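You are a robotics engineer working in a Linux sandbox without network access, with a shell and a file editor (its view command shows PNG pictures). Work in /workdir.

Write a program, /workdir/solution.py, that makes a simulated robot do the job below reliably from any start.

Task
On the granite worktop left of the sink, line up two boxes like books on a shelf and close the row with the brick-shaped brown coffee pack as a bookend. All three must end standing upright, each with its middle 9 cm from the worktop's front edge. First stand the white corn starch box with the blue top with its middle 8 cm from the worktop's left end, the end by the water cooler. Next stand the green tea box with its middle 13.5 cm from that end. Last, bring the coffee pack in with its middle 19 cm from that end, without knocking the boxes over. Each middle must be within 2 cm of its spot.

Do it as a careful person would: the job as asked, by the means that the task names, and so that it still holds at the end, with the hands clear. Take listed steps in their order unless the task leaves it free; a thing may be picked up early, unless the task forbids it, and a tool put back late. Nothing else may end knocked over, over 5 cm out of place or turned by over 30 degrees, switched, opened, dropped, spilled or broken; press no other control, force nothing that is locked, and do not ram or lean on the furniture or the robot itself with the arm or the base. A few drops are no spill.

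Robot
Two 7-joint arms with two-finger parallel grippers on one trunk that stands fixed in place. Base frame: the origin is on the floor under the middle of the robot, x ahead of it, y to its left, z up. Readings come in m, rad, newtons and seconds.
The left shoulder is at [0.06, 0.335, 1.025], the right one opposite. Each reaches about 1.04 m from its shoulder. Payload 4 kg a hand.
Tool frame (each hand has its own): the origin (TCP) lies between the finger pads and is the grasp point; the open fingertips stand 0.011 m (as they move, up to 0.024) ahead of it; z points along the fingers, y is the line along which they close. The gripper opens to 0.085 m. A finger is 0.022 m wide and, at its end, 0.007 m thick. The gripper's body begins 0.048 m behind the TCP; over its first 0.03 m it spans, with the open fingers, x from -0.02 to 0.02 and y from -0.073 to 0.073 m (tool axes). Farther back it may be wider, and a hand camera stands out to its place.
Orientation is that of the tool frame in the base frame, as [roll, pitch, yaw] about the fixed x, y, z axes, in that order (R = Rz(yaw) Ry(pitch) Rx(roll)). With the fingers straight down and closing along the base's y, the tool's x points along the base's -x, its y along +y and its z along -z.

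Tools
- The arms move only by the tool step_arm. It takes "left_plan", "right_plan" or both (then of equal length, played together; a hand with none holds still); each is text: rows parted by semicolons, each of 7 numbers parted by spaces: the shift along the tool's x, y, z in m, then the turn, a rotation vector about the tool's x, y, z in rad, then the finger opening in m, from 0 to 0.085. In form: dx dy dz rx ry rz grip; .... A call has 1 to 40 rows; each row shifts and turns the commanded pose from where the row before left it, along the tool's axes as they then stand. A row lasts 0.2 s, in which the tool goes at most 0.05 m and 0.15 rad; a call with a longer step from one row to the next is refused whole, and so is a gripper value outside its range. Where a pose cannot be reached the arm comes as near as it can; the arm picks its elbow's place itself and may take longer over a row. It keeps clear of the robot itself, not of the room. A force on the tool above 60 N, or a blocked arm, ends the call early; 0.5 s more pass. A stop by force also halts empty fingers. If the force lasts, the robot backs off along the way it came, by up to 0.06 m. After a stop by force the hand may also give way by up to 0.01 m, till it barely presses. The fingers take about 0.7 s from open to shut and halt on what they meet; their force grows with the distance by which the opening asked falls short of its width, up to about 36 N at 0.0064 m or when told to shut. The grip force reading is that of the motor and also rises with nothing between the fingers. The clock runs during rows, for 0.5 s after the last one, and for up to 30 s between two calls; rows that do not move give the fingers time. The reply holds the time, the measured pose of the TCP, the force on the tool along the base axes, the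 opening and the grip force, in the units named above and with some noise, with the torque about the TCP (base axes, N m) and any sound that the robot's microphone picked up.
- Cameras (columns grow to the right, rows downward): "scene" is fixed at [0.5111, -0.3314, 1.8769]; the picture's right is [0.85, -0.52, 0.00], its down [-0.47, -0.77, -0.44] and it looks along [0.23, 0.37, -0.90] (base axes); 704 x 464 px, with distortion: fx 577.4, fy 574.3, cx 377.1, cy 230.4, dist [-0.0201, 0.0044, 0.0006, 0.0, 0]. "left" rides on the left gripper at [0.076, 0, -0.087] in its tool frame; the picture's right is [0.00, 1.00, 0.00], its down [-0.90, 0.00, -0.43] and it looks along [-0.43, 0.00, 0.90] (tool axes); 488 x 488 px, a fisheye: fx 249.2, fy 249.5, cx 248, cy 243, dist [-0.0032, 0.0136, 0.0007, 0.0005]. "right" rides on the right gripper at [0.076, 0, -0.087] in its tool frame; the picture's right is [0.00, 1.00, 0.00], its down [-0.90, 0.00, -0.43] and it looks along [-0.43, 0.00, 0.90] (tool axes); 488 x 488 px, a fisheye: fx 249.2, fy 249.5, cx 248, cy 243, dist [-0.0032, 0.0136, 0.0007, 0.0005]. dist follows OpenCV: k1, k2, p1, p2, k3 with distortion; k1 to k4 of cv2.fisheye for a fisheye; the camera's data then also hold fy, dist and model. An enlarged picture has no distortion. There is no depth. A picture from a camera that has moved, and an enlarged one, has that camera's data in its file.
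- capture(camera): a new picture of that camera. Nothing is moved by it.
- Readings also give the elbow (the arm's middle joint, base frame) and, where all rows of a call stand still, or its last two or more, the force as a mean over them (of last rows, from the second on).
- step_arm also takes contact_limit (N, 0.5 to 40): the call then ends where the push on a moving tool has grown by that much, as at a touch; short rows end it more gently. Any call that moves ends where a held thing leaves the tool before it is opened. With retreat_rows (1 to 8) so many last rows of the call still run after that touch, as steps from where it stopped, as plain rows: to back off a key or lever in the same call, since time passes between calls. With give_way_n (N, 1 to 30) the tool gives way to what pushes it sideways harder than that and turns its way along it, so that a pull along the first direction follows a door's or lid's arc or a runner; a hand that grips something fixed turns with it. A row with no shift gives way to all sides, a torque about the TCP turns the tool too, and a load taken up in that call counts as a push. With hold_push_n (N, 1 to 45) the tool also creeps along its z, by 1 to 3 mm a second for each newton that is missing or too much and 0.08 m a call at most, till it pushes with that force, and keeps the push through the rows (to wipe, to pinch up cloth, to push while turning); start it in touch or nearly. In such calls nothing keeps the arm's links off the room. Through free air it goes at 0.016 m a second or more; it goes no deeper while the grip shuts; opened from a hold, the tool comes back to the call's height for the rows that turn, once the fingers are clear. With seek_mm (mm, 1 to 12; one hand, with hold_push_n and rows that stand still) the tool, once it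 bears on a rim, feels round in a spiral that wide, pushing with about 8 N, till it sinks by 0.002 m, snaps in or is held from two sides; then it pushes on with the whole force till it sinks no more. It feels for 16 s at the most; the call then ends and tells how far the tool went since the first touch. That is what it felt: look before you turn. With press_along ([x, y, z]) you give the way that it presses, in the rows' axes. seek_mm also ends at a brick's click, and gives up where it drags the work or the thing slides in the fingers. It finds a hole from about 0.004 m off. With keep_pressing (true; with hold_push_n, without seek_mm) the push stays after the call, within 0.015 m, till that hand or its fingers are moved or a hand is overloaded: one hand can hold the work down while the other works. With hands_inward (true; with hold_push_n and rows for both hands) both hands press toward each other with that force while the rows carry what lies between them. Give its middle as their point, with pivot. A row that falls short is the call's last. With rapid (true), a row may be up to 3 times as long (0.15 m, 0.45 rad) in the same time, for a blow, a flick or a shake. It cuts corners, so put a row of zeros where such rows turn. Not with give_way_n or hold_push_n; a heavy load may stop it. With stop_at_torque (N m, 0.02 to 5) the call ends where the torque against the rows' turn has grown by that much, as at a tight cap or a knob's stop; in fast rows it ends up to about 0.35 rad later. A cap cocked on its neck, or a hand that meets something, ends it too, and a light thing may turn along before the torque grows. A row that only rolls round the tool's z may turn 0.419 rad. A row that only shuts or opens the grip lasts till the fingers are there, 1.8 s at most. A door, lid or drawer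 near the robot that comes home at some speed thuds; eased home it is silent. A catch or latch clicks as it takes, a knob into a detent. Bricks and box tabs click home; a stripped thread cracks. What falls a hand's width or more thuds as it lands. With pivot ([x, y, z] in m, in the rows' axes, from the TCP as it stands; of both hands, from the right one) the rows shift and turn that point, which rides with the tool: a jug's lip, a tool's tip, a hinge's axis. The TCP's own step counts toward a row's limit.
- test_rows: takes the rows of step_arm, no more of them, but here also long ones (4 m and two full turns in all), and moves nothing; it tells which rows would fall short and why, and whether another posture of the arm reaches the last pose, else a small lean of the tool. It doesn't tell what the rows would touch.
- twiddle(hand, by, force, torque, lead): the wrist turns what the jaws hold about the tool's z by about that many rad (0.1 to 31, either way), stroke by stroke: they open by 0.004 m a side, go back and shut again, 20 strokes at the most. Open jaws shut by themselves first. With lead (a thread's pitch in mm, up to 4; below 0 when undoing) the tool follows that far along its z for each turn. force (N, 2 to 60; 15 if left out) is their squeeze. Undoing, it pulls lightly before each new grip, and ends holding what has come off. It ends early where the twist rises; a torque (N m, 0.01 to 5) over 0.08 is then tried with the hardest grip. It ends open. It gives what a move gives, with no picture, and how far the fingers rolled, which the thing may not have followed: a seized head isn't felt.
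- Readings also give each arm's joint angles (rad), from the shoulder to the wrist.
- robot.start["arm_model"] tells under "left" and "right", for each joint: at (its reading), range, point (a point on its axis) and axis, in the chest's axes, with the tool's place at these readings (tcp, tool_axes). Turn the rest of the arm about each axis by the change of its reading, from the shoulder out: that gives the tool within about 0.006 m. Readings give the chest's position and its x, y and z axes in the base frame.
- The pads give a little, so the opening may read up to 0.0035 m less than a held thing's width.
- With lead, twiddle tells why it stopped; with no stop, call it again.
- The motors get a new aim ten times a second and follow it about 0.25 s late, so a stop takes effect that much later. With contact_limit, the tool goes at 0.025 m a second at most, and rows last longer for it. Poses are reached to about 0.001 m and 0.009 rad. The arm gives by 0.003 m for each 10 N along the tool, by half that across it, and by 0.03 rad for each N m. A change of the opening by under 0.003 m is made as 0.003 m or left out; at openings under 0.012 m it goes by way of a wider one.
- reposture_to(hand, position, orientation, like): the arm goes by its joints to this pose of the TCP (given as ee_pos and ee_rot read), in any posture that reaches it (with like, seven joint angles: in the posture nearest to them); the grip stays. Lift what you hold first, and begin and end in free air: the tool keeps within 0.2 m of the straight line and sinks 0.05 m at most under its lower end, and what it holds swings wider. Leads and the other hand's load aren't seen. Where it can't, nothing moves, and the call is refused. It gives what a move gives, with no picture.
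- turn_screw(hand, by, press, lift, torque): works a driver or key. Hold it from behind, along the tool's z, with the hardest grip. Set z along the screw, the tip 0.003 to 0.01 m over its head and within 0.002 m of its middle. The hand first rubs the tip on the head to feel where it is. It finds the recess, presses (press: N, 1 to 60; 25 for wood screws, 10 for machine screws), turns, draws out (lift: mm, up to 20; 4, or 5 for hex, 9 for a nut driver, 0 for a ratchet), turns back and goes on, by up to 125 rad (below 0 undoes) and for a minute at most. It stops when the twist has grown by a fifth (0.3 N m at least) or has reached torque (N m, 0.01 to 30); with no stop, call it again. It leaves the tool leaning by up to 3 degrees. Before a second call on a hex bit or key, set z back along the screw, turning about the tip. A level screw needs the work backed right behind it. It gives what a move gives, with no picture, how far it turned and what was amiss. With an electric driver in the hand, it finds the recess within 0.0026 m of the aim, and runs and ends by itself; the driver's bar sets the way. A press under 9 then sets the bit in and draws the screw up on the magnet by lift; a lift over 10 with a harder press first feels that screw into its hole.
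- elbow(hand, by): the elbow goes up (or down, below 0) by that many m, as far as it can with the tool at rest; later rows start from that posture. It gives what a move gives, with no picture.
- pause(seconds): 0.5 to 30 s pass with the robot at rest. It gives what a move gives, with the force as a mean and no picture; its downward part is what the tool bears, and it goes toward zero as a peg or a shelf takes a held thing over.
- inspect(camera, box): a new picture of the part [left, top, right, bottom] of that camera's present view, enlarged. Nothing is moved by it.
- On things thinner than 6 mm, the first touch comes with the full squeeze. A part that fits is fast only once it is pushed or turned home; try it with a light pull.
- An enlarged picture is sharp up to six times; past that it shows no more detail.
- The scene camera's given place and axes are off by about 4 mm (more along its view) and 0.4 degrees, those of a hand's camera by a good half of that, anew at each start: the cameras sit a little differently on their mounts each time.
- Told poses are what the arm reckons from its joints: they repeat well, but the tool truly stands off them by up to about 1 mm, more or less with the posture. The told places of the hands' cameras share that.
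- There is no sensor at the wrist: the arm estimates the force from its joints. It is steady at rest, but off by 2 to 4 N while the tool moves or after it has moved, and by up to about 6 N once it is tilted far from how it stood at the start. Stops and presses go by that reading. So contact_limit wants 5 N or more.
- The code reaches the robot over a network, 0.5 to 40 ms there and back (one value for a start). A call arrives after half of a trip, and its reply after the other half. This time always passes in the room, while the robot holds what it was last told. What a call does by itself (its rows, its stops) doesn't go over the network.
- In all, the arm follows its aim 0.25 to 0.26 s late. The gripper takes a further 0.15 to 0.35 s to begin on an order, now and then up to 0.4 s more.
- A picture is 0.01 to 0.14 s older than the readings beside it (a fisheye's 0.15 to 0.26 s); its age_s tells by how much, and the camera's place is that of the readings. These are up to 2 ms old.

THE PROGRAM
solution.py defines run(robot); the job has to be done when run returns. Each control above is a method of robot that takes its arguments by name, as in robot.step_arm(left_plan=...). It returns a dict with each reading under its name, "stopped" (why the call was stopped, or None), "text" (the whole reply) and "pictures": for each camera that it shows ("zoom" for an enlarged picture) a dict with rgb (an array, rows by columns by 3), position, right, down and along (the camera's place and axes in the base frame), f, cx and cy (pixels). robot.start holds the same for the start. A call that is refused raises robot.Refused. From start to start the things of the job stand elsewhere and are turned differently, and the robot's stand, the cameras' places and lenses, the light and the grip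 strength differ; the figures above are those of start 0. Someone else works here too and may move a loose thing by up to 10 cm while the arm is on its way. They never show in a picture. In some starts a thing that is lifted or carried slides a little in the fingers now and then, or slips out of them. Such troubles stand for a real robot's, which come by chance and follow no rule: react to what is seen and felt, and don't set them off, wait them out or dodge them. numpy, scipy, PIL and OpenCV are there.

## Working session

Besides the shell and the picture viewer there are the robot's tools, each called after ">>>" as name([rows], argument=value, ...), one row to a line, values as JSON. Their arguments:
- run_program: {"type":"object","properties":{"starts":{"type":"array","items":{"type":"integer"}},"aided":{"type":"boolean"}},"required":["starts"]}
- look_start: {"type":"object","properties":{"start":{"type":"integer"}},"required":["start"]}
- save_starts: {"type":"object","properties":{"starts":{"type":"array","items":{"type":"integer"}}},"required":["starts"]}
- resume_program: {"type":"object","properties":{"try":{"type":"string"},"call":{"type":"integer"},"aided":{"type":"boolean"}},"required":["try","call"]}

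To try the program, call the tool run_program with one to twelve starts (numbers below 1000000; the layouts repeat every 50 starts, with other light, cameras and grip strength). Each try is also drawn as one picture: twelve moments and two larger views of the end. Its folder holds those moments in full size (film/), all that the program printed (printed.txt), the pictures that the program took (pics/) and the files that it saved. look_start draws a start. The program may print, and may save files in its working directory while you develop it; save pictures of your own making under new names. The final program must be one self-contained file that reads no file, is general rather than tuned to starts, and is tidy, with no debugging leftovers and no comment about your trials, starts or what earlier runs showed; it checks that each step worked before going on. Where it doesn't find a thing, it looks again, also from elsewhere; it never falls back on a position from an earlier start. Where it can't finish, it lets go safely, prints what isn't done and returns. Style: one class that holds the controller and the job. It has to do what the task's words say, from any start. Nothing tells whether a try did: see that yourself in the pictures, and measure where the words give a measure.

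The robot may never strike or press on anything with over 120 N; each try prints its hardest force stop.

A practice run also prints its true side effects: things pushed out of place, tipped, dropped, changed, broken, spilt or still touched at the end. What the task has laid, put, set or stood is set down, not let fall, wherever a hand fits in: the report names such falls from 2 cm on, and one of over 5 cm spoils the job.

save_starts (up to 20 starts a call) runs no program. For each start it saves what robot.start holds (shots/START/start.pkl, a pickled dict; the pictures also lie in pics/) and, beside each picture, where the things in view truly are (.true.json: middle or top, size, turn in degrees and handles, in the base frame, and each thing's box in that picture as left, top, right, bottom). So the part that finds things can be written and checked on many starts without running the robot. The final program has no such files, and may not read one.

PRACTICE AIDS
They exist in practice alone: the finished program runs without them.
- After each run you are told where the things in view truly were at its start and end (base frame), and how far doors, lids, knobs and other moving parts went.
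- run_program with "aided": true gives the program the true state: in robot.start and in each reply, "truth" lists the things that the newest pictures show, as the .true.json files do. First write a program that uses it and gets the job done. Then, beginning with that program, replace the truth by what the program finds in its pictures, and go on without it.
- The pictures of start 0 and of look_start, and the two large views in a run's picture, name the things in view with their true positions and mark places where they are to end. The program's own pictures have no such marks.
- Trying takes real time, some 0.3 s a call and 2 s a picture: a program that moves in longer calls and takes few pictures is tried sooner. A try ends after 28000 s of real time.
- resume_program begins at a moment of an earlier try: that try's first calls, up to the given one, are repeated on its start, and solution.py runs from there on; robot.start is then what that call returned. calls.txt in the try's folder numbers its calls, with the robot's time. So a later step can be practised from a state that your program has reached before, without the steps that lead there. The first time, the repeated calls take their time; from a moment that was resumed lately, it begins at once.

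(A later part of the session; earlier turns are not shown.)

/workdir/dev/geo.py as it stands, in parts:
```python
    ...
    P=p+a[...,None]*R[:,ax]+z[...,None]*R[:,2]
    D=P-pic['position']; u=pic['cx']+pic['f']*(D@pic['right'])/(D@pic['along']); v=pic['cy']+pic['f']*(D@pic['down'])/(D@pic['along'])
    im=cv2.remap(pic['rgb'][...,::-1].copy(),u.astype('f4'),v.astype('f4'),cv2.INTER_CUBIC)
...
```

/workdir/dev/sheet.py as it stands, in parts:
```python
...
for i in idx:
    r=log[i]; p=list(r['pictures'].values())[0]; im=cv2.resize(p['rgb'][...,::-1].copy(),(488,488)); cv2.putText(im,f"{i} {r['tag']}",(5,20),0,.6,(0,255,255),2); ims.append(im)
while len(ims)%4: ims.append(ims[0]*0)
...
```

>>> run_program(starts=[0], aided=true)

```text
start 0: the program ran to its end; ended at 144 s after 65 calls; force stops 0; side effects: mate broken; starch broken; picture: runs/005_start0/film.png
truly, at the start (base frame, m): corn starch box middle [0.818, 0.001, 0.97], turned 0.0 degrees; granite worktop left end top [0.83, -0.02, 0.9], turned -90.0 degrees; mate tea box middle [0.806, -0.094, 0.96], turned 0.0 degrees; coffee pack middle [0.724, -0.283, 0.967], turned 0.0 degrees
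truly, at the end (base frame, m): corn starch box middle [0.819, 0.0, 0.97], turned 0.0 degrees; granite worktop left end top [0.83, -0.02, 0.9], turned -90.0 degrees; mate tea box middle [0.807, -0.093, 0.96], turned 0.0 degrees; coffee pack middle [0.724, -0.282, 0.967], turned -1.0 degrees; steel flask lid middle [0.965, -0.01, 1.065], turned -90.0 degrees; sandwich toaster switch middle [1.023, -0.173, 0.922], turned to -10.0 degrees (shut -10.0, open 10.0); steel flask middle [0.965, -0.01, 0.984], turned -90.0 degrees; white saucer middle [0.93, 0.2, 0.91], turned -90.0 degrees
truly, parts that move: sink cabinet top drawer slides from 0 (shut) to 360 (open) mm: 0 at the start, 0 to 0 on the way, 0 at the end; sink cabinet second drawer slides from 0 (shut) to 360 (open) mm: 0 at the start, 0 to 0 on the way, 0 at the end; sandwich toaster switch turns from -10 (shut) to 10 (open) degrees: -10 at the start, -10 to -10 on the way, -10 at the end; sandwich toaster lid turns from 0 (shut) to 96 (open) degrees: -0 at the start, -0 to -0 on the way, -0 at the end
dles': [[0.687, 0.07, 0.696]], 'moves': 'slides', 'axis': [-1.0, 0.0, 0.0], 'now': 0.0, 'shut_open': [0.0, 0.36]}]
right t=123.3 err [-0.0003  0.0005  0.0007] [ 0.001  0.    -0.001] [0.929, 0.799, 0.782, 1.574, 0.499, -0.03, -1.112] [2.4, -1.6, 0.5] 0.0425 31.1
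right t=127.1 err [-0.0005 -0.0006  0.0008] [-0.001  0.     0.001] [0.798, 0.597, 0.546, 1.431, 0.531, 0.248, -0.942] [2.4, -2.4, 0.1] 0.0598 0.1
right t=129.0 err [-0.0001  0.     -0.0013] [ 0.003  0.    -0.004] [0.086, 0.311, -0.033, 1.613, 0.209, 0.445, -0.271] [2.9, -1.8, -1.3] 0.0626 0.1
right t=131.8 err [ 0.      0.0003 -0.0005] [ 0.003 -0.002  0.004] [0.143, 0.403, 0.052, 1.78, 0.269, 0.182, -0.344] [1.5, -0.6, 1.5] 0.0626 0.0
SQ coffee pack 0.0 0.0479 0.8 132.9
SQ coffee pack 0.003 0.0475 12.1 133.8
SQ coffee pack 0.006 0.0472 21.5 135.6
SQ coffee pack 0.009 0.0472 34.3 136.8
SQ coffee pack 0.05 0.0472 34.5 137.5
right t=138.7 err [ 0.0007 -0.0006 -0.0004] [-0.007 -0.001  0.004] [0.148, 0.389, 0.052, 1.756, 0.269, 0.223, -0.339] [1.7, -0.4, -3.8] 0.0472 34.4
[{'name': 'corn starch box', 'centre': [0.819, 0.0, 0.97], 'size': [0.09, 0.04, 0.14], 'yaw': 0.0, 'tilt': 0, 'foot_top_z': [0.9, 1.04]}, {'name': 'granite worktop left end', 'top': [0.83, -0.02, 0.9], 'size': [0.52, 0.24], 'yaw': -90.0}, {'name': 'mate tea box', 'centre': [0.807, -0.093, 0.96], 'size': [0.075, 0.05, 0.12], 'yaw': 0.0, 'tilt': 0, 'foot_top_z': [0.9, 1.02]}, {'name': 'coffee pack', 'centre': [0.725, -0.283, 0.979], 'size': [0.085, 0.048, 0.135], 'yaw': 0.0, 'tilt': 1, 'foot_top_z': [0.911, 1.046]}, {'name': 'sandwich toaster switch', 'centre': [1.023, -0.173, 0.922], 'handles': [[1.02, -0.173, 0.923]], 'moves': 'turns', 'axis': [0.0, -1.0, 0.0], 'pivot': [1.025, -0.173, 0.922], 'now': -10.0, 'shut_open': [-10.0, 10.0]}, {'name': 'steel flask lid', 'centre': [0.965, -0.01, 1.065], 'size': [0.07, 0.07, 0.012], 'yaw': -90.0, 'tilt': 0, 'foot_top_z': [1.059, 1.071]}, {'name': 'steel flask', 'centre': [0.965, -0.01, 0.984], 'size': [0.076, 0.076, 0.168], 'yaw': -90.0, 'tilt': 0, 'foot_top_z': [0.9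, 1.068]}, {'name': 'white saucer', 'centre': [0.93, 0.2, 0.91], 'size': [0.17, 0.17, 0.02], 'yaw': -90.0, 'tilt': 0, 'foot_top_z': [0.9, 0.92]}]
right t=140.4 err [0.0004 0.0011 0.0007] [ 0.001 -0.002 -0.006] [0.173, 0.403, 0.082, 1.777, 0.272, 0.187, -0.365] [0.6, 0.3, -0.5] 0.0472 35.0
right t=143.9 err [-0.0003  0.0001 -0.0003] [ 0.    -0.001  0.002] [0.049, 0.311, -0.079, 1.609, 0.236, 0.45, -0.283] [0.9, -0.2, -1.1] 0.0576 0.1
```

```bash
cd /workdir; d=$(ls -d runs/*_start0 | tail -1); head -2 $d/printed.txt; grep -E "DEPTH|SQ|STOP" $d/printed.txt | cut -c1-110
```

```text
8.6 [-0.07, 0.23, 0.007, 1.417, -0.035, 1.058, 0.084] [0.5997, 0.3602, 1.1298] None
16.4 [-0.054, 0.23, 0.028, 1.414, -0.044, 1.061, 0.093] [0.5997, -0.36, 1.1304] None
DEPTH 0.004 thick 0.0036 [0.7, -3.4, 1.5] 0.0562
STOP stopped in row 36 (left hand): the force on the tool changed by as much as was asked; the commanded pose 
DEPTH 0.012 thick 0.0093 [0.3, -2.9, 2.0] 0.0554
STOP stopped in row 31 (left hand): the force on the tool changed by as much as was asked; the commanded pose 
DEPTH 0.02 thick 0.0134 [2.7, -3.3, -0.8] 0.0551
STOP stopped in row 31 (left hand): the force on the tool changed by as much as was asked; the commanded pose 
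DEPTH 0.025 thick 0.0137 [0.9, -3.4, 0.4] 0.0551
STOP stopped in row 31 (left hand): the force on the tool changed by as much as was asked; the commanded pose 
DEPTH 0.03 thick 0.0141 [1.3, -3.9, 0.1] 0.0551
STOP stopped in row 28 (left hand): the force on the tool changed by as much as was asked; the commanded pose 
DEPTH 0.035 thick 0.0149 [0.7, -4.2, -0.1] 0.0551
STOP stopped in row 19 (left hand): the force on the tool changed by as much as was asked; the commanded pose 
DEPTH 0.04 thick 0.0245 [0.3, -2.8, -2.1] 0.0551
STOP stopped in row 13 (left hand): the force on the tool changed by as much as was asked; the commanded pose 
DEPTH 0.05 thick 0.0323 [1.1, -3.8, 0.5] 0.0551
SQ corn starch box 0.0 0.0403 0.0 93.5
SQ corn starch box 0.003 0.0392 12.0 94.7
SQ corn starch box 0.006 0.0385 19.8 96.3
SQ corn starch box 0.009 0.0364 28.8 97.5
SQ corn starch box 0.05 0.0353 31.1 98.7
SQ mate tea box 0.0 0.0504 0.4 115.4
SQ mate tea box 0.003 0.0493 9.0 116.6
SQ mate tea box 0.006 0.0482 18.7 118.2
SQ mate tea box 0.009 0.0457 25.4 119.2
SQ mate tea box 0.05 0.0436 31.8 120.4
SQ coffee pack 0.0 0.0479 0.8 132.9
SQ coffee pack 0.003 0.0475 12.1 133.8
SQ coffee pack 0.006 0.0472 21.5 135.6
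SQ coffee pack 0.009 0.0472 34.3 136.8
SQ coffee pack 0.05 0.0472 34.5 137.5
```

```bash
cd /workdir; cat > dev/data.py <<'EOF'
import pickle,json,glob,numpy as np
N=['corn starch box','mate tea box','coffee pack']
def start(i):
    s=pickle.load(open(f'/workdir/shots/{i}/start.pkl','rb')); t={}
    for c in ('left','right','scene'):
        for th in json.load(open(f'/workdir/shots/{i}/pics/000_{c}.true.json'))['things']: t[th['name']]=th
    w=t.get('granite worktop left end')
    return s,t,(np.array([w['top'][0]-.15,w['top'][1]+.33]) if w else None)
EOF
cat > dev/col.py <<'EOF'
import sys; sys.path.insert(0,'/workdir/dev')
from data import *; import cv2
def project(pic,P):
    d=P-pic['position']; x,y,z=d@pic['right'],d@pic['down'],d@pic['along']; k=pic['dist']
    if pic['model']=='fisheye':
        r=np.hypot(x,y); t=np.arctan2(r,z); s=t*(1+k[0]*t**2+k[1]*t**4+k[2]*t**6+k[3]*t**8)/r; a,b=x*s,y*s
    else:
        a,b=x/z,y/z; r=a*a+b*b; s=1+k[0]*r+k[1]*r*r; a,b=a*s,b*s
    return pic['cx']+pic['f']*a,pic['cy']+pic['fy']*b
def col(pic,P):
    u,v=project(pic,P); ok=(u>0)&(v>0)&(u<pic['rgb'].shape[1]-1)&(v<pic['rgb'].shape[0]-1)
    return np.median(pic['rgb'][v[ok].round().astype(int),u[ok].round().astype(int)].astype(float),0) if ok.sum()>5 else np.full(3,np.nan)
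def ab(c): l=np.log(c+4); return np.array([l[0]-l[1],l[2]-l[1]])
def rep(pic,t,tag):
    g=np.stack(np.meshgrid(np.linspace(.74,.95,60),np.linspace(-.35,.1,60),[.9]),-1).reshape(-1,3); G=col(pic,g); o=f'{tag} G {G} {ab(G).round(2)}'
    for n in N:
        if n not in t: continue
        c,s=t[n]['centre'],t[n]['size']; P=np.array([[c[0]+a*s[0],c[1]+b*s[1],c[2]+s[2]/2] for a in np.linspace(-.4,.4,12) for b in (-.38,.38)])
        C=col(pic,P); o+=f' | {C[1]:.0f} {(ab(C)-ab(G)).round(2)}'
    print(o)
for i in range(0,30):
    s,t,_=start(i); rep(s['pictures']['scene'],t,i)
for s in (0,1,3):
    for r in pickle.load(open(f'/workdir/runs/004_start{s}/log.pkl','rb')):
        if r['tag'].startswith('far'): rep(list(r['pictures'].values())[0],{t['name']:t for t in r['truth']},r['tag'][:8])
EOF
python3 dev/col.py
```

```text
0 G [49. 49. 40.] [ 0.   -0.19] | 54 [-0.62  0.37] | 46 [-0.3  -0.53] | 105 [ 0.15 -0.41]
1 G [49. 50. 43.] [-0.02 -0.14] | 62 [-0.64  0.44] | 49 [-0.31 -0.57] | 108 [ 0.19 -0.49]
2 G [54. 53. 42.] [ 0.02 -0.21] | 136 [-0.18  0.27] | 51 [-0.29 -0.5 ] | 97 [ 0.18 -0.52]
3 G [56. 61. 53.] [-0.08 -0.13] | 83 [-0.7   0.44] | 71 [-0.31 -0.63] | 145 [ 0.2 -0.5]
4 G [39. 45. 37.] [-0.13 -0.18] | 62 [-0.64  0.46] | 50 [-0.27 -0.58] | 94 [ 0.27 -0.49]
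5 G [53. 52. 39.] [ 0.02 -0.26] | 77 [-0.21  0.33] | 72 [-0.14 -0.26] | 46 [ 0.29 -0.43]
6 G [66. 70. 54.] [-0.06 -0.24] | 108 [-0.2  0.3] | 118 [-0.04 -0.07] | 40 [ 0.22 -0.11]
7 G [67. 69. 62.] [-0.03 -0.1 ] | 80 [-0.53  0.21] | 79 [-0.16 -0.17] | 94 [ 0.03 -0.23]
8 G [55. 56. 48.] [-0.02 -0.14] | 70 [-0.66  0.43] | 58 [-0.33 -0.59] | 120 [ 0.18 -0.47]
9 G [45. 47. 38.] [-0.04 -0.19] | 56 [-0.69  0.46] | 47 [-0.31 -0.6 ] | 100 [ 0.2  -0.49]
10 G [43. 47. 39.] [-0.08 -0.17] | 62 [-0.62  0.44] | 52 [-0.29 -0.53] | 94 [ 0.22 -0.49]
11 G [50. 51. 40.] [-0.02 -0.22] | 65 [-0.5   0.43] | 55 [-0.26 -0.58] | 74 [ 0.21 -0.34]
12 G [55. 57. 41.] [-0.03 -0.3 ] | 80 [-0.54  0.47] | 61 [-0.29 -0.54] | 124 [ 0.19 -0.4 ]
13 G [56. 57. 47.] [-0.02 -0.18] | 74 [-0.67  0.42] | 60 [-0.34 -0.69] | 101 [ 0.18 -0.57]
14 G [46. 50. 42.] [-0.08 -0.16] | 69 [-0.72  0.45] | 54 [-0.36 -0.71] | 110 [ 0.19 -0.49]
15 G [53. 53. 42.] [ 0.   -0.21] | 62 [-0.67  0.44] | 45 [-0.34 -0.63] | 94 [ 0.2  -0.58]
16 G [58. 61. 51.] [-0.05 -0.17] | 73 [-0.52  0.41] | 68 [-0.23 -0.4 ] | 128 [ 0.16 -0.48]
17 G [68. 69. 55.] [-0.01 -0.21] | 87 [-0.61  0.42] | 71 [-0.26 -0.55] | 144 [ 0.16 -0.52]
18 G [53. 56. 48.] [-0.05 -0.14] | 64 [-0.73  0.44] | 52 [-0.33 -0.65] | 96 [ 0.23 -0.48]
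19 G [66. 65. 51.] [ 0.01 -0.23] | 75 [-0.67  0.42] | 62 [-0.31 -0.56] | 125 [ 0.18 -0.47]
20 G [45.  45.  35.5] [ 0.   -0.22] | 48 [-0.58  0.37] | 40 [-0.32 -0.65] | 77 [ 0.2  -0.55]
21 G [72. 71. 64.] [ 0.01 -0.1 ] | 95 [-0.71  0.41] | 83 [-0.36 -0.62] | 166 [ 0.14 -0.52]
22 G [69. 70. 58.] [-0.01 -0.18] | 84 [-0.55  0.39] | 72 [-0.33 -0.56] | 150 [ 0.14 -0.45]
23 G [48. 50. 41.] [-0.04 -0.18] | 144 [-0.12  0.28] | 52 [-0.29 -0.56] | 96 [ 0.19 -0.54]
24 G [57. 61. 50.] [-0.06 -0.19] | 70 [-0.7   0.48] | 60 [-0.31 -0.59] | 108 [ 0.2 -0.5]
25 G [74. 75. 61.] [-0.01 -0.2 ] | 89 [-0.45  0.37] | 76 [-0.26 -0.46] | 118 [ 0.17 -0.43]
26 G [49. 48. 41.] [ 0.02 -0.14] | 67 [-0.53  0.38] | 56 [-0.3  -0.49] | 88 [ 0.09 -0.45]
27 G [63. 59. 45.] [ 0.06 -0.25] | 73 [-0.66  0.45] | 58 [-0.33 -0.63] | 110 [ 0.18 -0.5 ]
28 G [62. 63. 49.] [-0.02 -0.23] | 70 [-0.61  0.33] | 64 [-0.29 -0.55] | 94 [ 0.18 -0.38]
29 G [51. 54. 49.] [-0.05 -0.09] | 76 [-0.52  0.39] | 62 [-0.33 -0.6 ] | 101 [ 0.14 -0.41]
far corn G [37. 41. 33.] [-0.09 -0.2 ] | 47 [-0.66  0.45] | 41 [-0.25 -0.57] | 99 [ 0.22 -0.39]
far mate G [45. 45. 36.] [ 0.  -0.2] | 57 [-0.65  0.44] | 46 [-0.31 -0.57] | 100 [ 0.18 -0.45]
far coff G [53. 51. 43.] [ 0.04 -0.16] | nan [nan nan] | 50 [-0.34 -0.57] | 107 [ 0.14 -0.53]
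far corn G [40. 42. 36.] [-0.04 -0.14] | 54 [-0.53  0.39] | 41 [-0.27 -0.62] | 92 [ 0.18 -0.25]
far mate G [39. 37. 29.] [ 0.05 -0.22] | 97 [-0.14  0.24] | 38 [-0.32 -0.58] | 62 [ 0.08 -0.08]
far coff G [51. 47. 38.] [ 0.08 -0.19] | nan [nan nan] | 52 [-0.25 -0.39] | 98 [ 0.13 -0.45]
far corn G [57. 63. 54.] [-0.09 -0.14] | 78 [-0.65  0.44] | 68 [-0.27 -0.57] | 126 [ 0.23 -0.35]
far mate G [52. 55. 45.] [-0.05 -0.19] | 124 [-0.19  0.31] | 57 [-0.3  -0.59] | 114 [ 0.21 -0.46]
far coff G [60. 60. 52.] [ 0.   -0.13] | nan [nan nan] | 149 [-0.1  -0.09] | 120 [ 0.15 -0.54]
```

```bash
cd /workdir; cat > dev/vis.py <<'EOF'
import cv2
import numpy as np
from scipy import ndimage
from scipy.spatial.transform import Rotation

TOP = 0.90
SIZE = {"corn starch box": (0.090, 0.040, 0.140), "tea box": (0.075, 0.050, 0.120), "coffee pack": (0.085, 0.048, 0.135)}
TINT = {"corn starch box": (-0.65, 0.44), "tea box": (-0.31, -0.60), "coffee pack": (0.19, -0.50)}

def turn2(a):
    return np.array([[np.cos(a), -np.sin(a)], [np.sin(a), np.cos(a)]])

def at_height(xy, z):
    return np.concatenate([xy, np.full(xy.shape[:-1] + (1,), z)], -1)

def grid(xs, ys):
    return np.stack(np.meshgrid(xs, ys, indexing="ij"), -1)

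def project(pic, points):
    d = points - pic["position"]
    x, y, z = d @ pic["right"], d @ pic["down"], d @ pic["along"]
    k = pic.get("dist", np.zeros(5))
    if pic.get("model") == "fisheye":
        r = np.maximum(np.hypot(x, y), 1e-9)
        t = np.arctan2(r, z)
        s = t * np.polyval([k[3], k[2], k[1], k[0], 1], t * t) / r
        a, b, ahead = x * s, y * s, t < 1.05
    else:
        ahead = z > 0.02
        a, b = x / np.maximum(z, 0.02), y / np.maximum(z, 0.02)
        r = a * a + b * b
        s = np.polyval([k[4], k[1], k[0], 1], r)
        a, b = (a * s + 2 * k[2] * a * b + k[3] * (r + 2 * a * a), b * s + k[2] * (r + 2 * b * b) + 2 * k[3] * a * b)
    return pic["cx"] + pic["f"] * a, pic["cy"] + pic.get("fy", pic["f"]) * b, ahead

def sample(pic, points):
    u, v, ahead = project(pic, points)
    rows, cols = pic["rgb"].shape[:2]
    seen = ahead & (u > 0) & (u < cols - 1) & (v > 0) & (v < rows - 1)
    rgb = cv2.remap(pic["rgb"].astype(np.float32), u.astype(np.float32), v.astype(np.float32), cv2.INTER_LINEAR, borderMode=cv2.BORDER_REPLICATE)
    return rgb, seen

def speckle(pic, xy, step):
    rgb, seen = sample(pic, at_height(xy, TOP))
    grey = np.log(rgb.mean(-1) + 4)
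    band = np.abs(ndimage.gaussian_filter(grey, 0.002 / step) - ndimage.gaussian_filter(grey, 0.006 / step))
    level = cv2.medianBlur(np.clip(band * 1000, 0, 255).astype(np.uint8), int(0.022 / step) | 1) / 1000
    return level, seen

def rough_corner(pic):
    step = 0.003
    xy = grid(np.arange(0.35, 1.15, step), np.arange(-0.35, 0.65, step))
    level, seen = speckle(pic, xy, step)
    vote = np.where(seen, np.clip((level - 0.02) / 0.01, -1, 1), 0).astype(np.float32)
    best = (-1, None, None)
    offsets = grid(*[np.arange(-100, 101) * step] * 2)
    for yaw in np.radians(np.arange(-12, 13, 3)):
        x, y = np.moveaxis(offsets @ turn2(yaw), -1, 0)
        front = (np.abs(x) < 0.05) & (y < 0) & (y > -0.28)
        end = (np.abs(y) < 0.05) & (x > 0) & (x < 0.12)
        kernel = np.sign(x) * front / front.sum() - np.sign(y) * end / end.sum()
        score = cv2.filter2D(vote, -1, kernel.astype(np.float32), borderType=cv2.BORDER_CONSTANT) / 2
        at = np.unravel_index(score.argmax(), score.shape)
        if score[at] > best[0]:
            best = (score[at], xy[at], yaw)
    return best

def edge_offset(pic, start, along, outward, length):
    step = 0.0005
    out = np.arange(-0.03, 0.03, step)
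    xy = start + out[:, None, None] * outward + np.arange(0, length, 0.001)[None, :, None] * along
    rgb, seen = sample(pic, at_height(xy, TOP))
    if not seen[20:-20].all():
        return None
    grey = np.log(rgb.mean(-1) + 4)
    rough = np.abs(ndimage.gaussian_filter1d(grey, 1.5, axis=1) - ndimage.gaussian_filter1d(grey, 8, axis=1)).mean(1)
    inside, outside = np.median(rough[:40]), np.median(rough[-40:])
    if inside < 2 * outside:
        return None
    return out[np.cumsum(np.minimum(rough, inside) - (inside + outside) / 2).argmax()]

def fine_corner(pic, corner, yaw):
    for _ in range(2):
        back, left = turn2(yaw).T
        spots = np.arange(0.015, 0.30, 0.04)
        front = [(s + 0.03, edge_offset(pic, corner - s * left, -left, -back, 0.06)) for s in spots]
        front = np.array([f for f in front if f[1] is not None])
        end = [edge_offset(pic, corner + s * back, back, left, 0.06) for s in (0.012, 0.035, 0.06)]
        end = [e for e in end if e is not None]
        if len(front) < 3 or not end:
            return None
        slope, offset = stats.theilslopes(front[:, 1], front[:, 0], method="joint")[:2]
        corner, yaw = corner - offset * back + np.median(end) * left, yaw - slope
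    return corner, yaw
from scipy import stats

def chroma(rgb):
    log = np.log(rgb + 4)
    return np.stack([log[..., 0] - log[..., 1], log[..., 2] - log[..., 1]], -1)

def likeness(rgb, tint):
    return np.clip(1.3 - np.linalg.norm(chroma(rgb) - tint, axis=-1) / 0.36, 0, 1).astype(np.float32)

def find_top(pic, name, corner, yaw0, z=None, dbg=False):
    length, width, height = SIZE[name]
    z = TOP + height if z is None else z
    step = 0.002
    rgb, seen = sample(pic, at_height(corner + grid(np.arange(0.01, 0.3, 0.004), -np.arange(0.01, 0.6, 0.004)) @ turn2(yaw0).T, TOP))
    if seen.sum() < 200:
        return None
    tint = chroma(np.median(rgb[seen], 0)) + TINT[name]
    xy = corner + grid(np.arange(-0.1, 0.48, step), np.arange(-0.85, 0.1, step))
    rgb, seen = sample(pic, at_height(xy, z))
    like = likeness(cv2.GaussianBlur(rgb, (0, 0), 0.7), tint) * seen
    best = (0, None, None)
    offsets = grid(*[np.arange(-32, 33) * step] * 2)
    for yaw in np.radians(np.arange(-90, 90, 7.5)):
        out = (np.abs(offsets @ turn2(yaw)) - [length / 2, width / 2]).max(-1)
        rim, round_it = (out < 0) & (out > -0.01), (out > 0) & (out < 0.01)
        score = cv2.filter2D(like, -1, (rim / rim.sum() - round_it / round_it.sum()).astype(np.float32))
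        at = np.unravel_index(score.argmax(), score.shape)
        if score[at] > best[0]:
            best = (score[at], xy[at], yaw)
    score, middle, yaw = best
    if score < 0.3:
        if dbg: print('low', score)
        return None
    half = np.array([length, width]) / 2
    stations = [(n * np.array([0, 1.0]), np.array([s, n]) * half) for n in (-1, 1) for s in (-0.72, -0.36, 0, 0.36, 0.72)]
    stations += [(n * np.array([1.0, 0]), np.array([n, s]) * half) for n in (-1, 1) for s in (-0.55, 0, 0.55)]
    normal, spot = np.array(stations).transpose(1, 0, 2)
    tangent = normal[:, ::-1]
    design = np.c_[normal, spot[:, 0] * normal[:, 1] - spot[:, 1] * normal[:, 0], (spot * normal).sum(1)]
    out = np.arange(-0.012, 0.012, 0.00025)
    strips = (spot[:, None, None] + out[None, :, None, None] * normal[:, None, None]
              + np.linspace(-0.006, 0.006, 9)[None, None, :, None] * tangent[:, None, None])
    scale = 1.0
    for _ in range(3):
        rgb, seen = sample(pic, at_height(middle + scale * strips.reshape(-1, 9, 2) @ turn2(yaw).T, z))
        profile = (likeness(rgb, tint) * seen).mean(1).reshape(len(spot), -1)
        whole = seen.reshape(len(spot), -1).mean(1) > 0.75
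        drop = -ndimage.gaussian_filter1d(profile, 5, axis=1, order=1, mode="nearest") * 12.5
        beyond = np.cumsum(profile[:, ::-1], 1)[:, ::-1] / 24
        at = (drop - beyond / 2).argmax(1)
        sharp = whole & (drop[np.arange(len(spot)), at] > 0.3)
        if sharp.sum() < 8:
            if dbg: print('few', sharp.sum())
            return None
        weight = sharp * 1.0
        for _ in range(8):
            fit = np.linalg.lstsq(np.vstack([design * weight[:, None], [0, 0, 0, 0.005]]), np.r_[out[at] * weight, 0.005 * (1 - scale)], rcond=None)[0]
            miss = np.abs(design @ fit - out[at])
            weight = sharp / np.sqrt(1 + (miss / 0.001) ** 2)
        middle, yaw, scale = middle + scale * turn2(yaw) @ fit[:2], yaw + fit[2], scale * (1 + fit[3])
    good = sharp & (miss < 0.002)
    sides = [good[:5].sum(), good[5:10].sum(), good[10:13].sum(), good[13:].sum()]
    if dbg: return middle, yaw, scale, score, sides
    if good.sum() < 10 or min(sides[:2]) < 2 or abs(scale - 1) > 0.12:
        return None
    return middle, yaw, scale
EOF
cat > dev/t1.py <<'EOF'
import sys,time; sys.path.insert(0,'/workdir/dev')
from data import *; from vis import *
np.set_printoptions(precision=1,suppress=True,linewidth=200)
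def packs(pic,t,c,y):
    o=''
    for n,m in zip(N,SIZE):
        r=find_top(pic,m,c,y,dbg=True)
        if r is None: o+=' | none'
        elif n not in t: o+=' | ?? '+str(r[4])
        else: o+=f" | {(r[0]-t[n]['centre'][:2])*1000} {np.degrees(r[1])-t[n]['yaw']:.1f} s{r[2]:.2f} q{r[3]:.2f} {''.join(map(str,r[4]))}"
    return o
for i in range(30):
    s,t,C=start(i); pic=s['pictures']['scene']; t0=time.time()
    sc,c,y=rough_corner(pic); f=fine_corner(pic,c,y)
    if C is None: C=np.array([.73,.21])
    print(i,f'{sc:.2f}',(c-C)*1000,round(np.degrees(y)),f and ((f[0]-C)*1000,round(float(np.degrees(f[1])),1)),packs(pic,t,c,y),f'{time.time()-t0:.1f}s')
for s in (0,1,3):
    C=start(s)[2]
    for r in pickle.load(open(f'/workdir/runs/004_start{s}/log.pkl','rb')):
        pic=list(r['pictures'].values())[0]
        if r['tag']=='corner':
            sc,c,y=rough_corner(pic); f=fine_corner(pic,c,y); print(s,f'{sc:.2f}',(c-C)*1000,round(np.degrees(y)),f and ((f[0]-C)*1000,round(float(np.degrees(f[1])),1)))
        if r['tag'][:3] in ('far','nea','aft') and s!=3: print(r['tag'][:10],packs(pic,{t['name']:t for t in r['truth']},C,0))
EOF
python3 dev/t1.py
```

```text
0 0.78 [-27.   3.] 3 (array([ 0.4, -2.3]), -0.8)  | [ 1.5 -3.8] -0.2 s0.96 q0.82 5533 | [ 0.9 -3.6] -0.3 s0.96 q0.82 5533 | [-0.6 -3.1] -0.4 s1.02 q0.89 5533 0.6s
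1 0.89 [-18.  14.] 0 (array([-6.,  4.]), 0.0)  | [-1.1  1. ] 0.4 s0.96 q0.84 5533 | [-1.1  1.5] 0.3 s0.96 q0.81 5533 | [-0.6  1.5] 0.4 s1.00 q0.77 5233 0.6s
2 0.81 [-24.  55.] 0 None  | [-5.8  6.5] -0.1 s0.96 q0.84 5533 | [-4.4  5.5] 0.3 s0.97 q0.86 5533 | [-5.5  5.7] -0.2 s1.04 q0.80 3533 0.6s
3 0.89 [-16.  35.] 0 None  | [-2.2  1.4] -0.2 s0.97 q0.88 5533 | [-2.6  1.3] -0.1 s0.97 q0.84 5533 | [-3.4  1.9] -0.2 s1.01 q0.85 5533 0.6s
4 0.68 [-28.  35.] 3 None  | [-4.7 -2.9] 0.1 s0.96 q0.83 5533 | [-4.5 -2.2] 0.3 s0.96 q0.85 5532 | [-4.2  0.2] 1.0 s1.03 q0.81 5132 0.6s
5 0.70 [-12.   9.] 0 (array([-0.6, -3.5]), -0.4)  | [ 2.1 -6.2] -0.1 s0.96 q0.85 5533 | [ 1.7 -6.4] -0.1 s0.97 q0.74 5533 | [ 0.9 -6.2] -1.0 s1.03 q0.85 5333 0.5s
6 0.74 [-11. 216.] 0 (array([ -1.2, 206. ]), 0.7)  | [ 8.  -7.6] 0.3 s0.97 q0.86 5533 | [ 9.  -9.1] 0.2 s0.98 q0.87 5531 | [ 9.5 -8.6] 0.7 s1.05 q0.80 5433 0.6s
7 0.69 [-21.  13.] 0 None  | [-6.7  7.8] -1.1 s0.96 q0.85 5533 | [-7.3  9.2] -0.4 s0.95 q0.77 5533 | [-9.6 10.2] 0.0 s1.00 q0.79 5433 0.6s
8 0.71 [-15.  35.] 0 None  | [ 1.4 -0.5] -0.1 s0.95 q0.80 5533 | [ 1.3 -0.5] -0.0 s0.95 q0.80 5533 | [ 1.4 -0.9] 0.3 s1.02 q0.87 5533 0.5s
9 0.88 [-20.  10.] 0 (array([-8.8,  2. ]), -0.3)  | [-6.6 -0.7] -0.2 s0.96 q0.86 5533 | [-7.8 -0.1] -0.4 s0.96 q0.83 5533 | [-6.8  3. ] -3.9 s0.99 q0.72 4033 0.6s
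10 0.91 [-25.  11.] 0 (array([-13.7,   1.5]), -0.2)  | [-9.5 -2.2] -0.4 s0.95 q0.80 5533 | [-10.2  -1.5] -0.1 s0.93 q0.72 5533 | [-11.4  -1.4] 0.1 s1.05 q0.78 5433 0.6s
11 0.89 [-24.   8.] 0 (array([-12.5,  -3.5]), 0.0)  | [-6.5 -4.4] 0.2 s0.96 q0.85 5533 | [-5.9 -5. ] 0.5 s0.96 q0.84 5533 | [-5.3 -4.9] -1.2 s1.02 q0.81 5433 0.6s
12 0.75 [-13.  15.] 0 None  | [-0.1  4. ] -0.4 s0.96 q0.85 5533 | [-1.1  2.4] 0.3 s0.98 q0.87 5533 | [-2.6  4.3] -2.4 s1.00 q0.76 5133 0.6s
13 0.73 [-21.   8.] 0 (array([-5.5, -1. ]), -0.6)  | [-2.5 -2.7] -0.1 s0.96 q0.84 5533 | [-3.2 -2.7] -0.3 s0.97 q0.81 5533 | [-5.  -3.3] -0.3 s1.02 q0.91 5533 0.5s
14 0.92 [-10.  11.] 0 (array([-0.5,  0. ]), 0.0)  | [ 4.2 -2.4] 0.2 s0.97 q0.84 5533 | [ 4.8 -2.2] 0.3 s0.98 q0.80 5533 | [ 3.9 -3.2] -0.3 s1.04 q0.86 5533 0.5s
15 0.85 [-15.  14.] 0 (array([-2.5,  4.5]), -0.5)  | [0.6 0.5] -0.4 s0.97 q0.87 5533 | [ 0.3 -0.5] -0.6 s0.97 q0.84 3533 | [-0.7 -2.2] 2.0 s1.03 q0.77 1533 0.6s
16 0.88 [-14.  13.] 0 (array([-3.1,  3. ]), -0.6)  | [-2.8  3. ] -0.2 s0.94 q0.78 5533 | [-3.   4.5] -0.5 s0.93 q0.69 5533 | [-6.3  8.7] -0.8 s0.98 q0.74 4133 0.6s
17 0.90 [-12.  23.] 0 (array([-0.9,  7.5]), -0.5)  | [0.1 3.9] -0.4 s0.96 q0.85 5533 | [-1.2  4.6] -0.3 s0.96 q0.83 5533 | [-1.1  6.9] -1.7 s1.00 q0.79 4333 0.5s
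18 0.80 [-18.  13.] 0 (array([-6.1,  2.8]), -0.5)  | [-3.8 -1. ] -0.2 s0.96 q0.86 5533 | [-4.4 -0.8] -0.2 s0.96 q0.82 5533 | [-6.2  0.3] 0.1 s1.00 q0.79 5033 0.6s
19 0.67 [-5. 19.] 0 (array([6. , 3.5]), -0.3)  | [9.3 2.2] 0.2 s0.95 q0.81 5533 | [9.3 2.4] -0.1 s0.95 q0.80 5533 | [7.8 3.4] 0.1 s1.03 q0.85 5533 0.6s
20 0.87 [-17.   5.] 0 (array([-9.8, -2.5]), 0.1)  | [-5.3 -2.7] -0.3 s0.95 q0.80 5533 | [-5.6 -2.1] 0.2 s0.95 q0.77 5533 | [-5.8 -1.1] -0.5 s1.04 q0.84 3533 0.6s
21 0.89 [-10.  38.] 0 None  | [3.4 3.5] 0.1 s0.97 q0.87 5533 | [3.3 2.8] 0.1 s0.96 q0.83 5533 | [2.9 3.4] 0.7 s1.01 q0.84 5533 0.6s
22 0.81 [-24.  55.] 0 None  | [-7.1 -3.6] 0.8 s0.96 q0.84 5533 | [-6.4 -3.8] 0.5 s0.96 q0.83 5533 | [-5.6 -4.5] 1.3 s1.00 q0.84 2533 0.5s
23 0.71 [-18.  92.] 0 (array([ 4.4, 83. ]), -0.2)  | [8.2 4.9] -0.1 s0.97 q0.86 5533 | [8.1 4.5] -0.3 s0.97 q0.85 5533 | [6.4 4.5] -0.1 s1.01 q0.88 5533 0.6s
24 0.75 [-30.  79.] 0 (array([-11.9,  70. ]), -0.4)  | [-8.6 -4.5] 0.4 s0.97 q0.84 5533 | [-7.6 -3.7] -0.1 s0.97 q0.83 5533 | [-9.2 -3.4] 0.0 s1.01 q0.88 5533 0.6s
25 0.76 [-17.  -4.] 0 (array([-6.8, -2.5]), -0.5)  | [-5.2 -4.5] -0.5 s0.95 q0.79 5533 | [-5.8 -3.7] -0.1 s0.94 q0.73 5533 | [-6.7 -3.5] 1.2 s1.04 q0.82 5333 0.6s
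26 0.69 [-7. 18.] 0 None  | [5.2 4.8] -0.2 s0.96 q0.85 5533 | [4.9 6. ] -0.4 s0.96 q0.81 5533 | [3.2 7. ] -0.2 s1.00 q0.77 5333 0.6s
27 0.70 [-42. 161.] 3 None  | [2.1 3.1] -0.3 s0.95 q0.80 5533 | [0.6 2.7] -0.6 s0.96 q0.83 5532 | [-2.  4.] -0.2 s1.02 q0.83 5533 0.6s
28 0.68 [-42.  48.] 0 None  | [ 5.1 -5. ] -0.2 s0.97 q0.86 5533 | [ 4.  -4.6] -0.7 s0.97 q0.82 5533 | [ 1.4 -6.2] -0.7 s1.02 q0.88 5533 0.6s
29 0.73 [-7. 94.] -3 None  | [-2.9 -4.4] 0.1 s0.96 q0.85 5533 | [-3.2 -4.3] -0.1 s0.96 q0.83 5533 | [-4.8 -4.7] 0.6 s1.01 q0.91 5533 0.6s
0 0.62 [-18.  18.] 0 (array([-5. ,  3.8]), 0.0)
far corn s  | [-1.5  0.7] 0.1 s0.98 q0.88 5533 | [-1.7  0. ] 0.6 s0.97 q0.56 2513 | [-1.   2.3] 0.1 s0.96 q0.63 3433
low 0.14594945
near corn   | [-2.4 -0.5] 0.1 s0.97 q0.83 5533 | [ 7. 16.] -90.3 s1.08 q0.32 1303 | none
low 0.09057597
after corn  | [-1.2 -0.4] 0.6 s0.97 q0.88 5533 | [-0.1 -3.9] -0.1 s0.95 q0.57 5533 | none
far mate t  | [3.2 0.9] 0.4 s0.97 q0.80 5533 | [ 1.9 -0.5] -0.1 s0.97 q0.84 5533 | [17.  23.7] -89.2 s1.01 q0.47 2303
low 0.000493043
low 0.25750393
near mate   | none | [2.5 0.4] -0.1 s0.97 q0.75 5533 | none
low 0.2300943
after mate  | [-0.6  0.2] 0.3 s0.96 q0.80 5433 | [-0.9  0.8] -0.2 s0.95 q0.79 5533 | none
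low 0
few 6
far coffee  | none | none | [0.5 0.4] 0.3 s0.99 q0.87 5533
low 0
low 0.10684231
near coffe  | none | none | [ 0.8 -1.2] 0.3 s0.93 q0.77 5533
after coff  | [6.1 0.1] 0.8 s0.97 q0.60 3503 | [ 4.2 -0.5] -0.0 s1.00 q0.87 4433 | [ 2.3 -0.1] -1.1 s1.00 q0.90 5533
1 0.61 [-12. 122.] 0 (array([  2.1, 120.3]), -0.5)
far corn s  | [5.4 3.4] 0.2 s0.98 q0.89 5533 | [6.6 2.6] 0.0 s0.98 q0.85 5533 | [4.  4.5] 0.7 s1.01 q0.78 2533
near corn   | [0.9 3.4] 0.2 s0.96 q0.82 5533 | [0.5 4.5] 0.3 s0.95 q0.75 5533 | [0.2 9.6] 1.1 s0.91 q0.60 3523
few 1
after corn  | [3.3 3.9] -0.1 s0.97 q0.85 5533 | [4.4 1.4] 0.3 s0.96 q0.80 5533 | none
far mate t  | [ 4.1 11.4] -0.1 s0.89 q0.75 5503 | [0.4 4.7] -0.1 s0.97 q0.86 5533 | [2.  1.9] -0.6 s0.91 q0.40 4103
low 0
near mate   | none | [-1.2  2.4] 0.0 s0.99 q0.88 5533 | [-2.3  2.3] -0.8 s0.96 q0.43 4103
after mate  | [-0.2  7.3] -0.2 s0.97 q0.82 5533 | [-0.1  1.1] -0.5 s0.93 q0.78 5530 | [-2.6  2.3] 0.4 s0.99 q0.78 3533
low 0.0046816347
far coffee  | none | [1.8 5.1] -0.3 s0.93 q0.75 5500 | [-1.4  1.9] 0.1 s1.00 q0.90 5533
low 0
near coffe  | none | [0.4 6.2] 0.8 s0.94 q0.74 5422 | [-2.8  3.2] 0.6 s0.97 q0.87 5533
after coff  | [-2.1  6.4] -0.4 s0.96 q0.79 5533 | [-2.6  2.5] -0.4 s0.92 q0.73 5531 | [-5.2  5.2] 1.2 s0.97 q0.73 4433
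3 0.62 [-16.  14.] 3 (array([-2.5,  5.2]), -0.1)
```

```bash
cd /workdir; cat > dev/t2.py <<'EOF'
import sys,time; sys.path.insert(0,'/workdir/dev')
from data import *; from vis import *
def speckle2(pic, xy, step):
    rgb, seen = sample(pic, at_height(xy, TOP))
    grey = ndimage.gaussian_filter(np.log(rgb.mean(-1) + 4), 0.002 / step)
    bend = [np.abs(2 * grey - np.roll(grey, s, (0, 1)) - np.roll(grey, -np.array(s), (0, 1))) for s in ((3, 0), (0, 3), (2, 2), (2, -2))]
    level = np.min([cv2.medianBlur(np.clip(b * 500, 0, 255).astype(np.uint8), 7) for b in bend], 0) / 500
    return level, seen, rgb
rows=[]
pics=[start(i)[0]['pictures']['scene'] for i in (6,27,8,20)]+[pickle.load(open(f'/workdir/runs/004_start1/log.pkl','rb'))[0]['pictures']['left']]
for pic in pics:
    step=.003; xy = grid(np.arange(0.35, 1.15, step), np.arange(-0.35, 0.65, step))
    l,seen=speckle(pic,xy,step); l2,_,rgb=speckle2(pic,xy,step)
    f=lambda l,k: cv2.applyColorMap(np.clip(l*seen*k,0,255).astype('u1'),cv2.COLORMAP_JET)
    rows.append(np.vstack([(rgb[...,::-1]*seen[...,None]).astype('u1'),f(l,255/.08),f(l2,255/.2)]))
cv2.imwrite('/tmp/a.png',np.hstack(rows))
EOF
python3 dev/t2.py
```

```text
(no output)
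```

View /tmp/a.png

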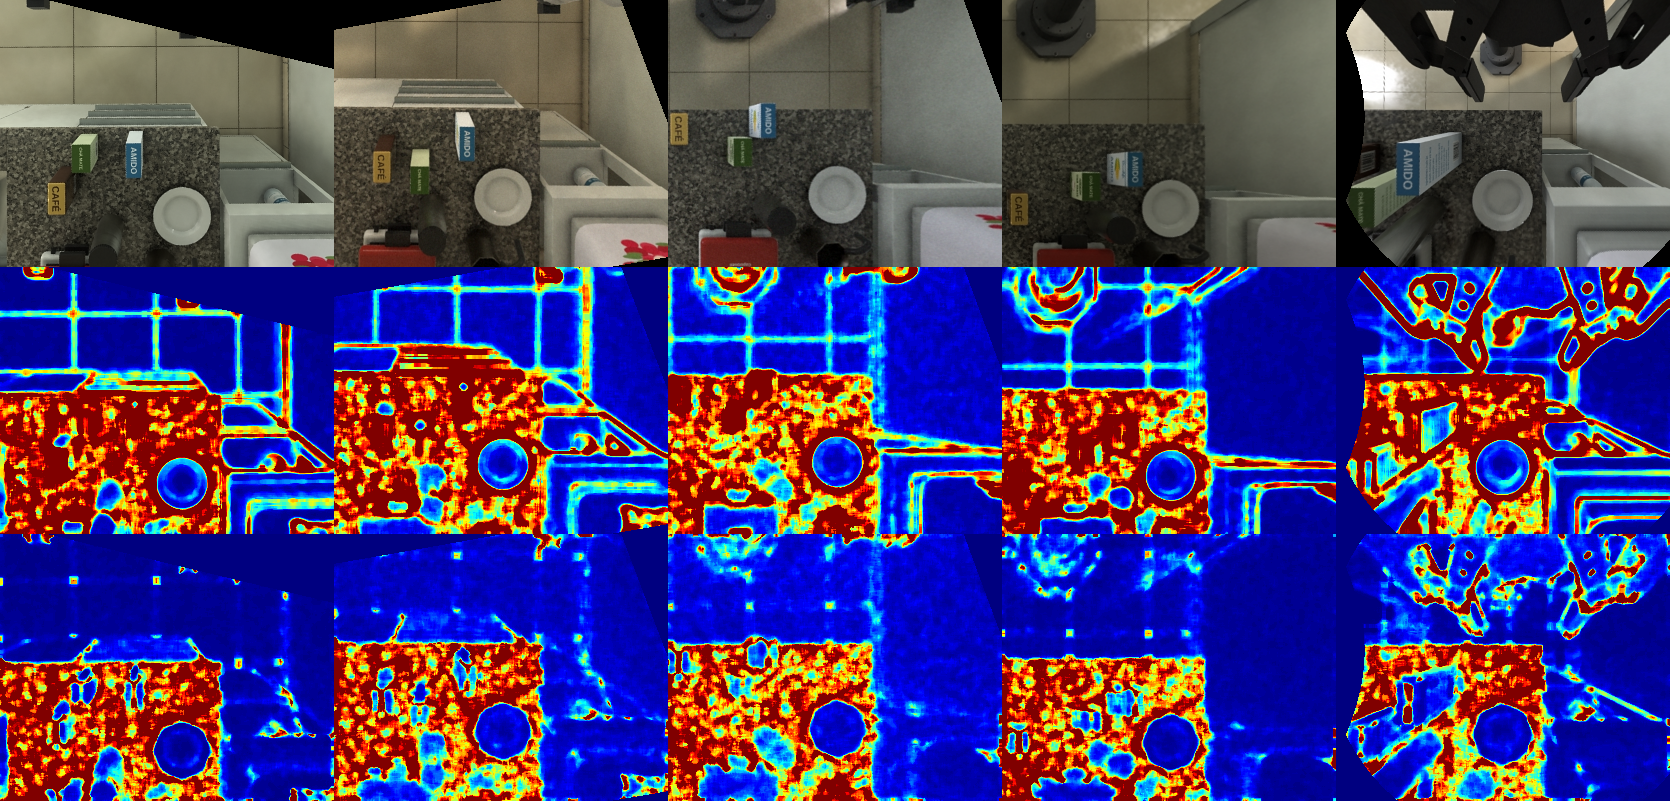

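```bash
cd /workdir; python3 - <<'EOF'
import re
s=open('dev/vis.py').read()
a=s.index('def speckle'); b=s.index('def rough_corner')
s=s[:a]+'''def speckle(pic, xy, step):
    rgb, seen = sample(pic, at_height(xy, TOP))
    grey = ndimage.gaussian_filter(np.log(rgb.mean(-1) + 4), 0.7)
    bends = [np.abs(2 * grey - np.roll(grey, s, (0, 1)) - np.roll(grey, np.negative(s), (0, 1))) for s in ((3, 0), (0, 3), (2, 2), (2, -2))]
    level = np.min([cv2.medianBlur(np.clip(b * 500, 0, 255).astype(np.uint8), 7) for b in bends], 0) / 500
    return level, seen

'''+s[b:]
s=s.replace("(level - 0.02) / 0.01","(level - 0.075) / 0.03")
open('dev/vis.py','w').write(s)
EOF
python3 dev/t1.py | grep -E "^[0-9]" | cut -c1-62
cat > dev/t3.py <<'EOF'
import sys,time; sys.path.insert(0,'/workdir/dev')
from data import *; from vis import *
o=[]
for s in (0,1,3):
    C=start(s)[2]; pic=pickle.load(open(f'/workdir/runs/004_start{s}/log.pkl','rb'))[0]['pictures']['left']
    xy=C+grid(np.arange(.16,-.04,-.0004),np.arange(.04,-.2,-.0004)); rgb,_=sample(pic,at_height(xy,.9)); im=(255*(rgb[...,::-1]/255)**.7).astype('u1').copy()
    for k in range(0,600,20): im[400,k:k+8]=(0,0,255); im[k:k+8,100]=(0,0,255)
    o.append(im)
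cv2.imwrite('/tmp/a.png',np.hstack(o))
EOF
python3 dev/t3.py
```

```text
0 0.90 [-12.  -3.] 3 (array([ 0.3, -2.2]), -0.8)  | [ 1.5 -3.8
1 0.92 [-6.  5.] 0 (array([-6.,  4.]), 0.0)  | [-1.1  1. ] 0.4
2 0.93 [-15.  16.] 0 (array([-12.5,  12. ]), 0.1)  | [-5.8  6.
3 0.95 [-7.  5.] 0 (array([-5.9,  6. ]), -0.2)  | [-2.2  1.4] 
4 0.87 [-10.   2.] 0 (array([-10.,  -2.]), 0.0)  | [-4.8 -3. ]
5 0.94 [ 0. -3.] 0 (array([-0.3, -3.5]), -0.4)  | [ 2.1 -6.1] 
6 0.85 [-2.  0.] 0 (array([ 2.5, -2.5]), -0.4)  | [ 8.1 -7.6] 
7 0.73 [-12.  10.] 0 None  | [-6.6  7.7] -1.0 s0.96 q0.84 5533
8 0.93 [-3.  2.] 0 (array([-1.6,  4. ]), -0.9)  | [ 1.4 -0.6] 
9 0.91 [-11.   1.] 0 (array([-9.,  2.]), -0.3)  | [-6.6 -0.7] 
10 0.94 [-16.   2.] 0 (array([-13.8,   1.5]), -0.2)  | [-9.5 -
11 0.95 [-15.  -4.] 0 (array([-12.5,  -3.5]), 0.0)  | [-6.5 -4
12 0.80 [-4.  9.] 0 None  | [-0.1  4. ] -0.4 s0.96 q0.85 5533 
13 0.89 [-9.  2.] 0 (array([-5.8, -1. ]), -0.5)  | [-2.5 -2.7]
14 0.94 [-1.  2.] 0 (array([-0.7,  0. ]), 0.0)  | [ 4.2 -2.4] 
15 0.94 [-6.  5.] 0 (array([-2.5,  4.5]), -0.5)  | [0.6 0.5] -
16 0.93 [-5.  1.] 0 (array([-3.1,  2.5]), -0.6)  | [-2.9  2.9]
17 0.94 [-3.  8.] 0 (array([-1.1,  7. ]), -0.5)  | [0.1 3.9] -
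18 0.88 [-9.  4.] 0 (array([-6.3,  3. ]), -0.4)  | [-3.8 -1. ]
19 0.92 [7. 7.] 0 (array([6.5, 3.5]), -0.4)  | [9.3 2.2] 0.2 s
20 0.93 [-11.  -4.] 0 (array([-9.5, -2.5]), 0.0)  | [-5.3 -2.7
21 0.89 [-1. 11.] 0 (array([0.5, 8. ]), -0.2)  | [3.4 3.5] 0.1
22 0.79 [-18.   4.] 0 (array([-14.9,  -1. ]), 0.4)  | [-7.2 -3
23 0.78 [ 3. 17.] 0 (array([4.9, 9.5]), -0.4)  | [8.2 4.9] -0.
24 0.85 [-15.   1.] 0 (array([-13.2,  -2. ]), -0.2)  | [-8.6 -
25 0.94 [-8. -4.] 0 (array([-6.8, -2.5]), -0.6)  | [-5.1 -4.4]
26 0.76 [2. 9.] 0 None  | [5.2 4.8] -0.2 s0.96 q0.84 5533 | [4
27 0.83 [-6. 11.] 0 (array([0.8, 7.3]), -1.7)  | [2.1 3.1] -0.
28 0.85 [-3.  6.] 0 None  | [ 5.1 -5. ] -0.2 s0.97 q0.86 5533 
29 0.90 [-7.  1.] 0 (array([-5.8, -1. ]), -0.5)  | [-2.9 -4.4]
0 0.88 [-6.  6.] 0 (array([-5. ,  3.8]), 0.0)
1 0.86 [ 0. 11.] 0 (array([0.4, 6.5]), -0.4)
3 0.86 [-4.  8.] 0 (array([-2.3,  5.5]), -0.1)
```

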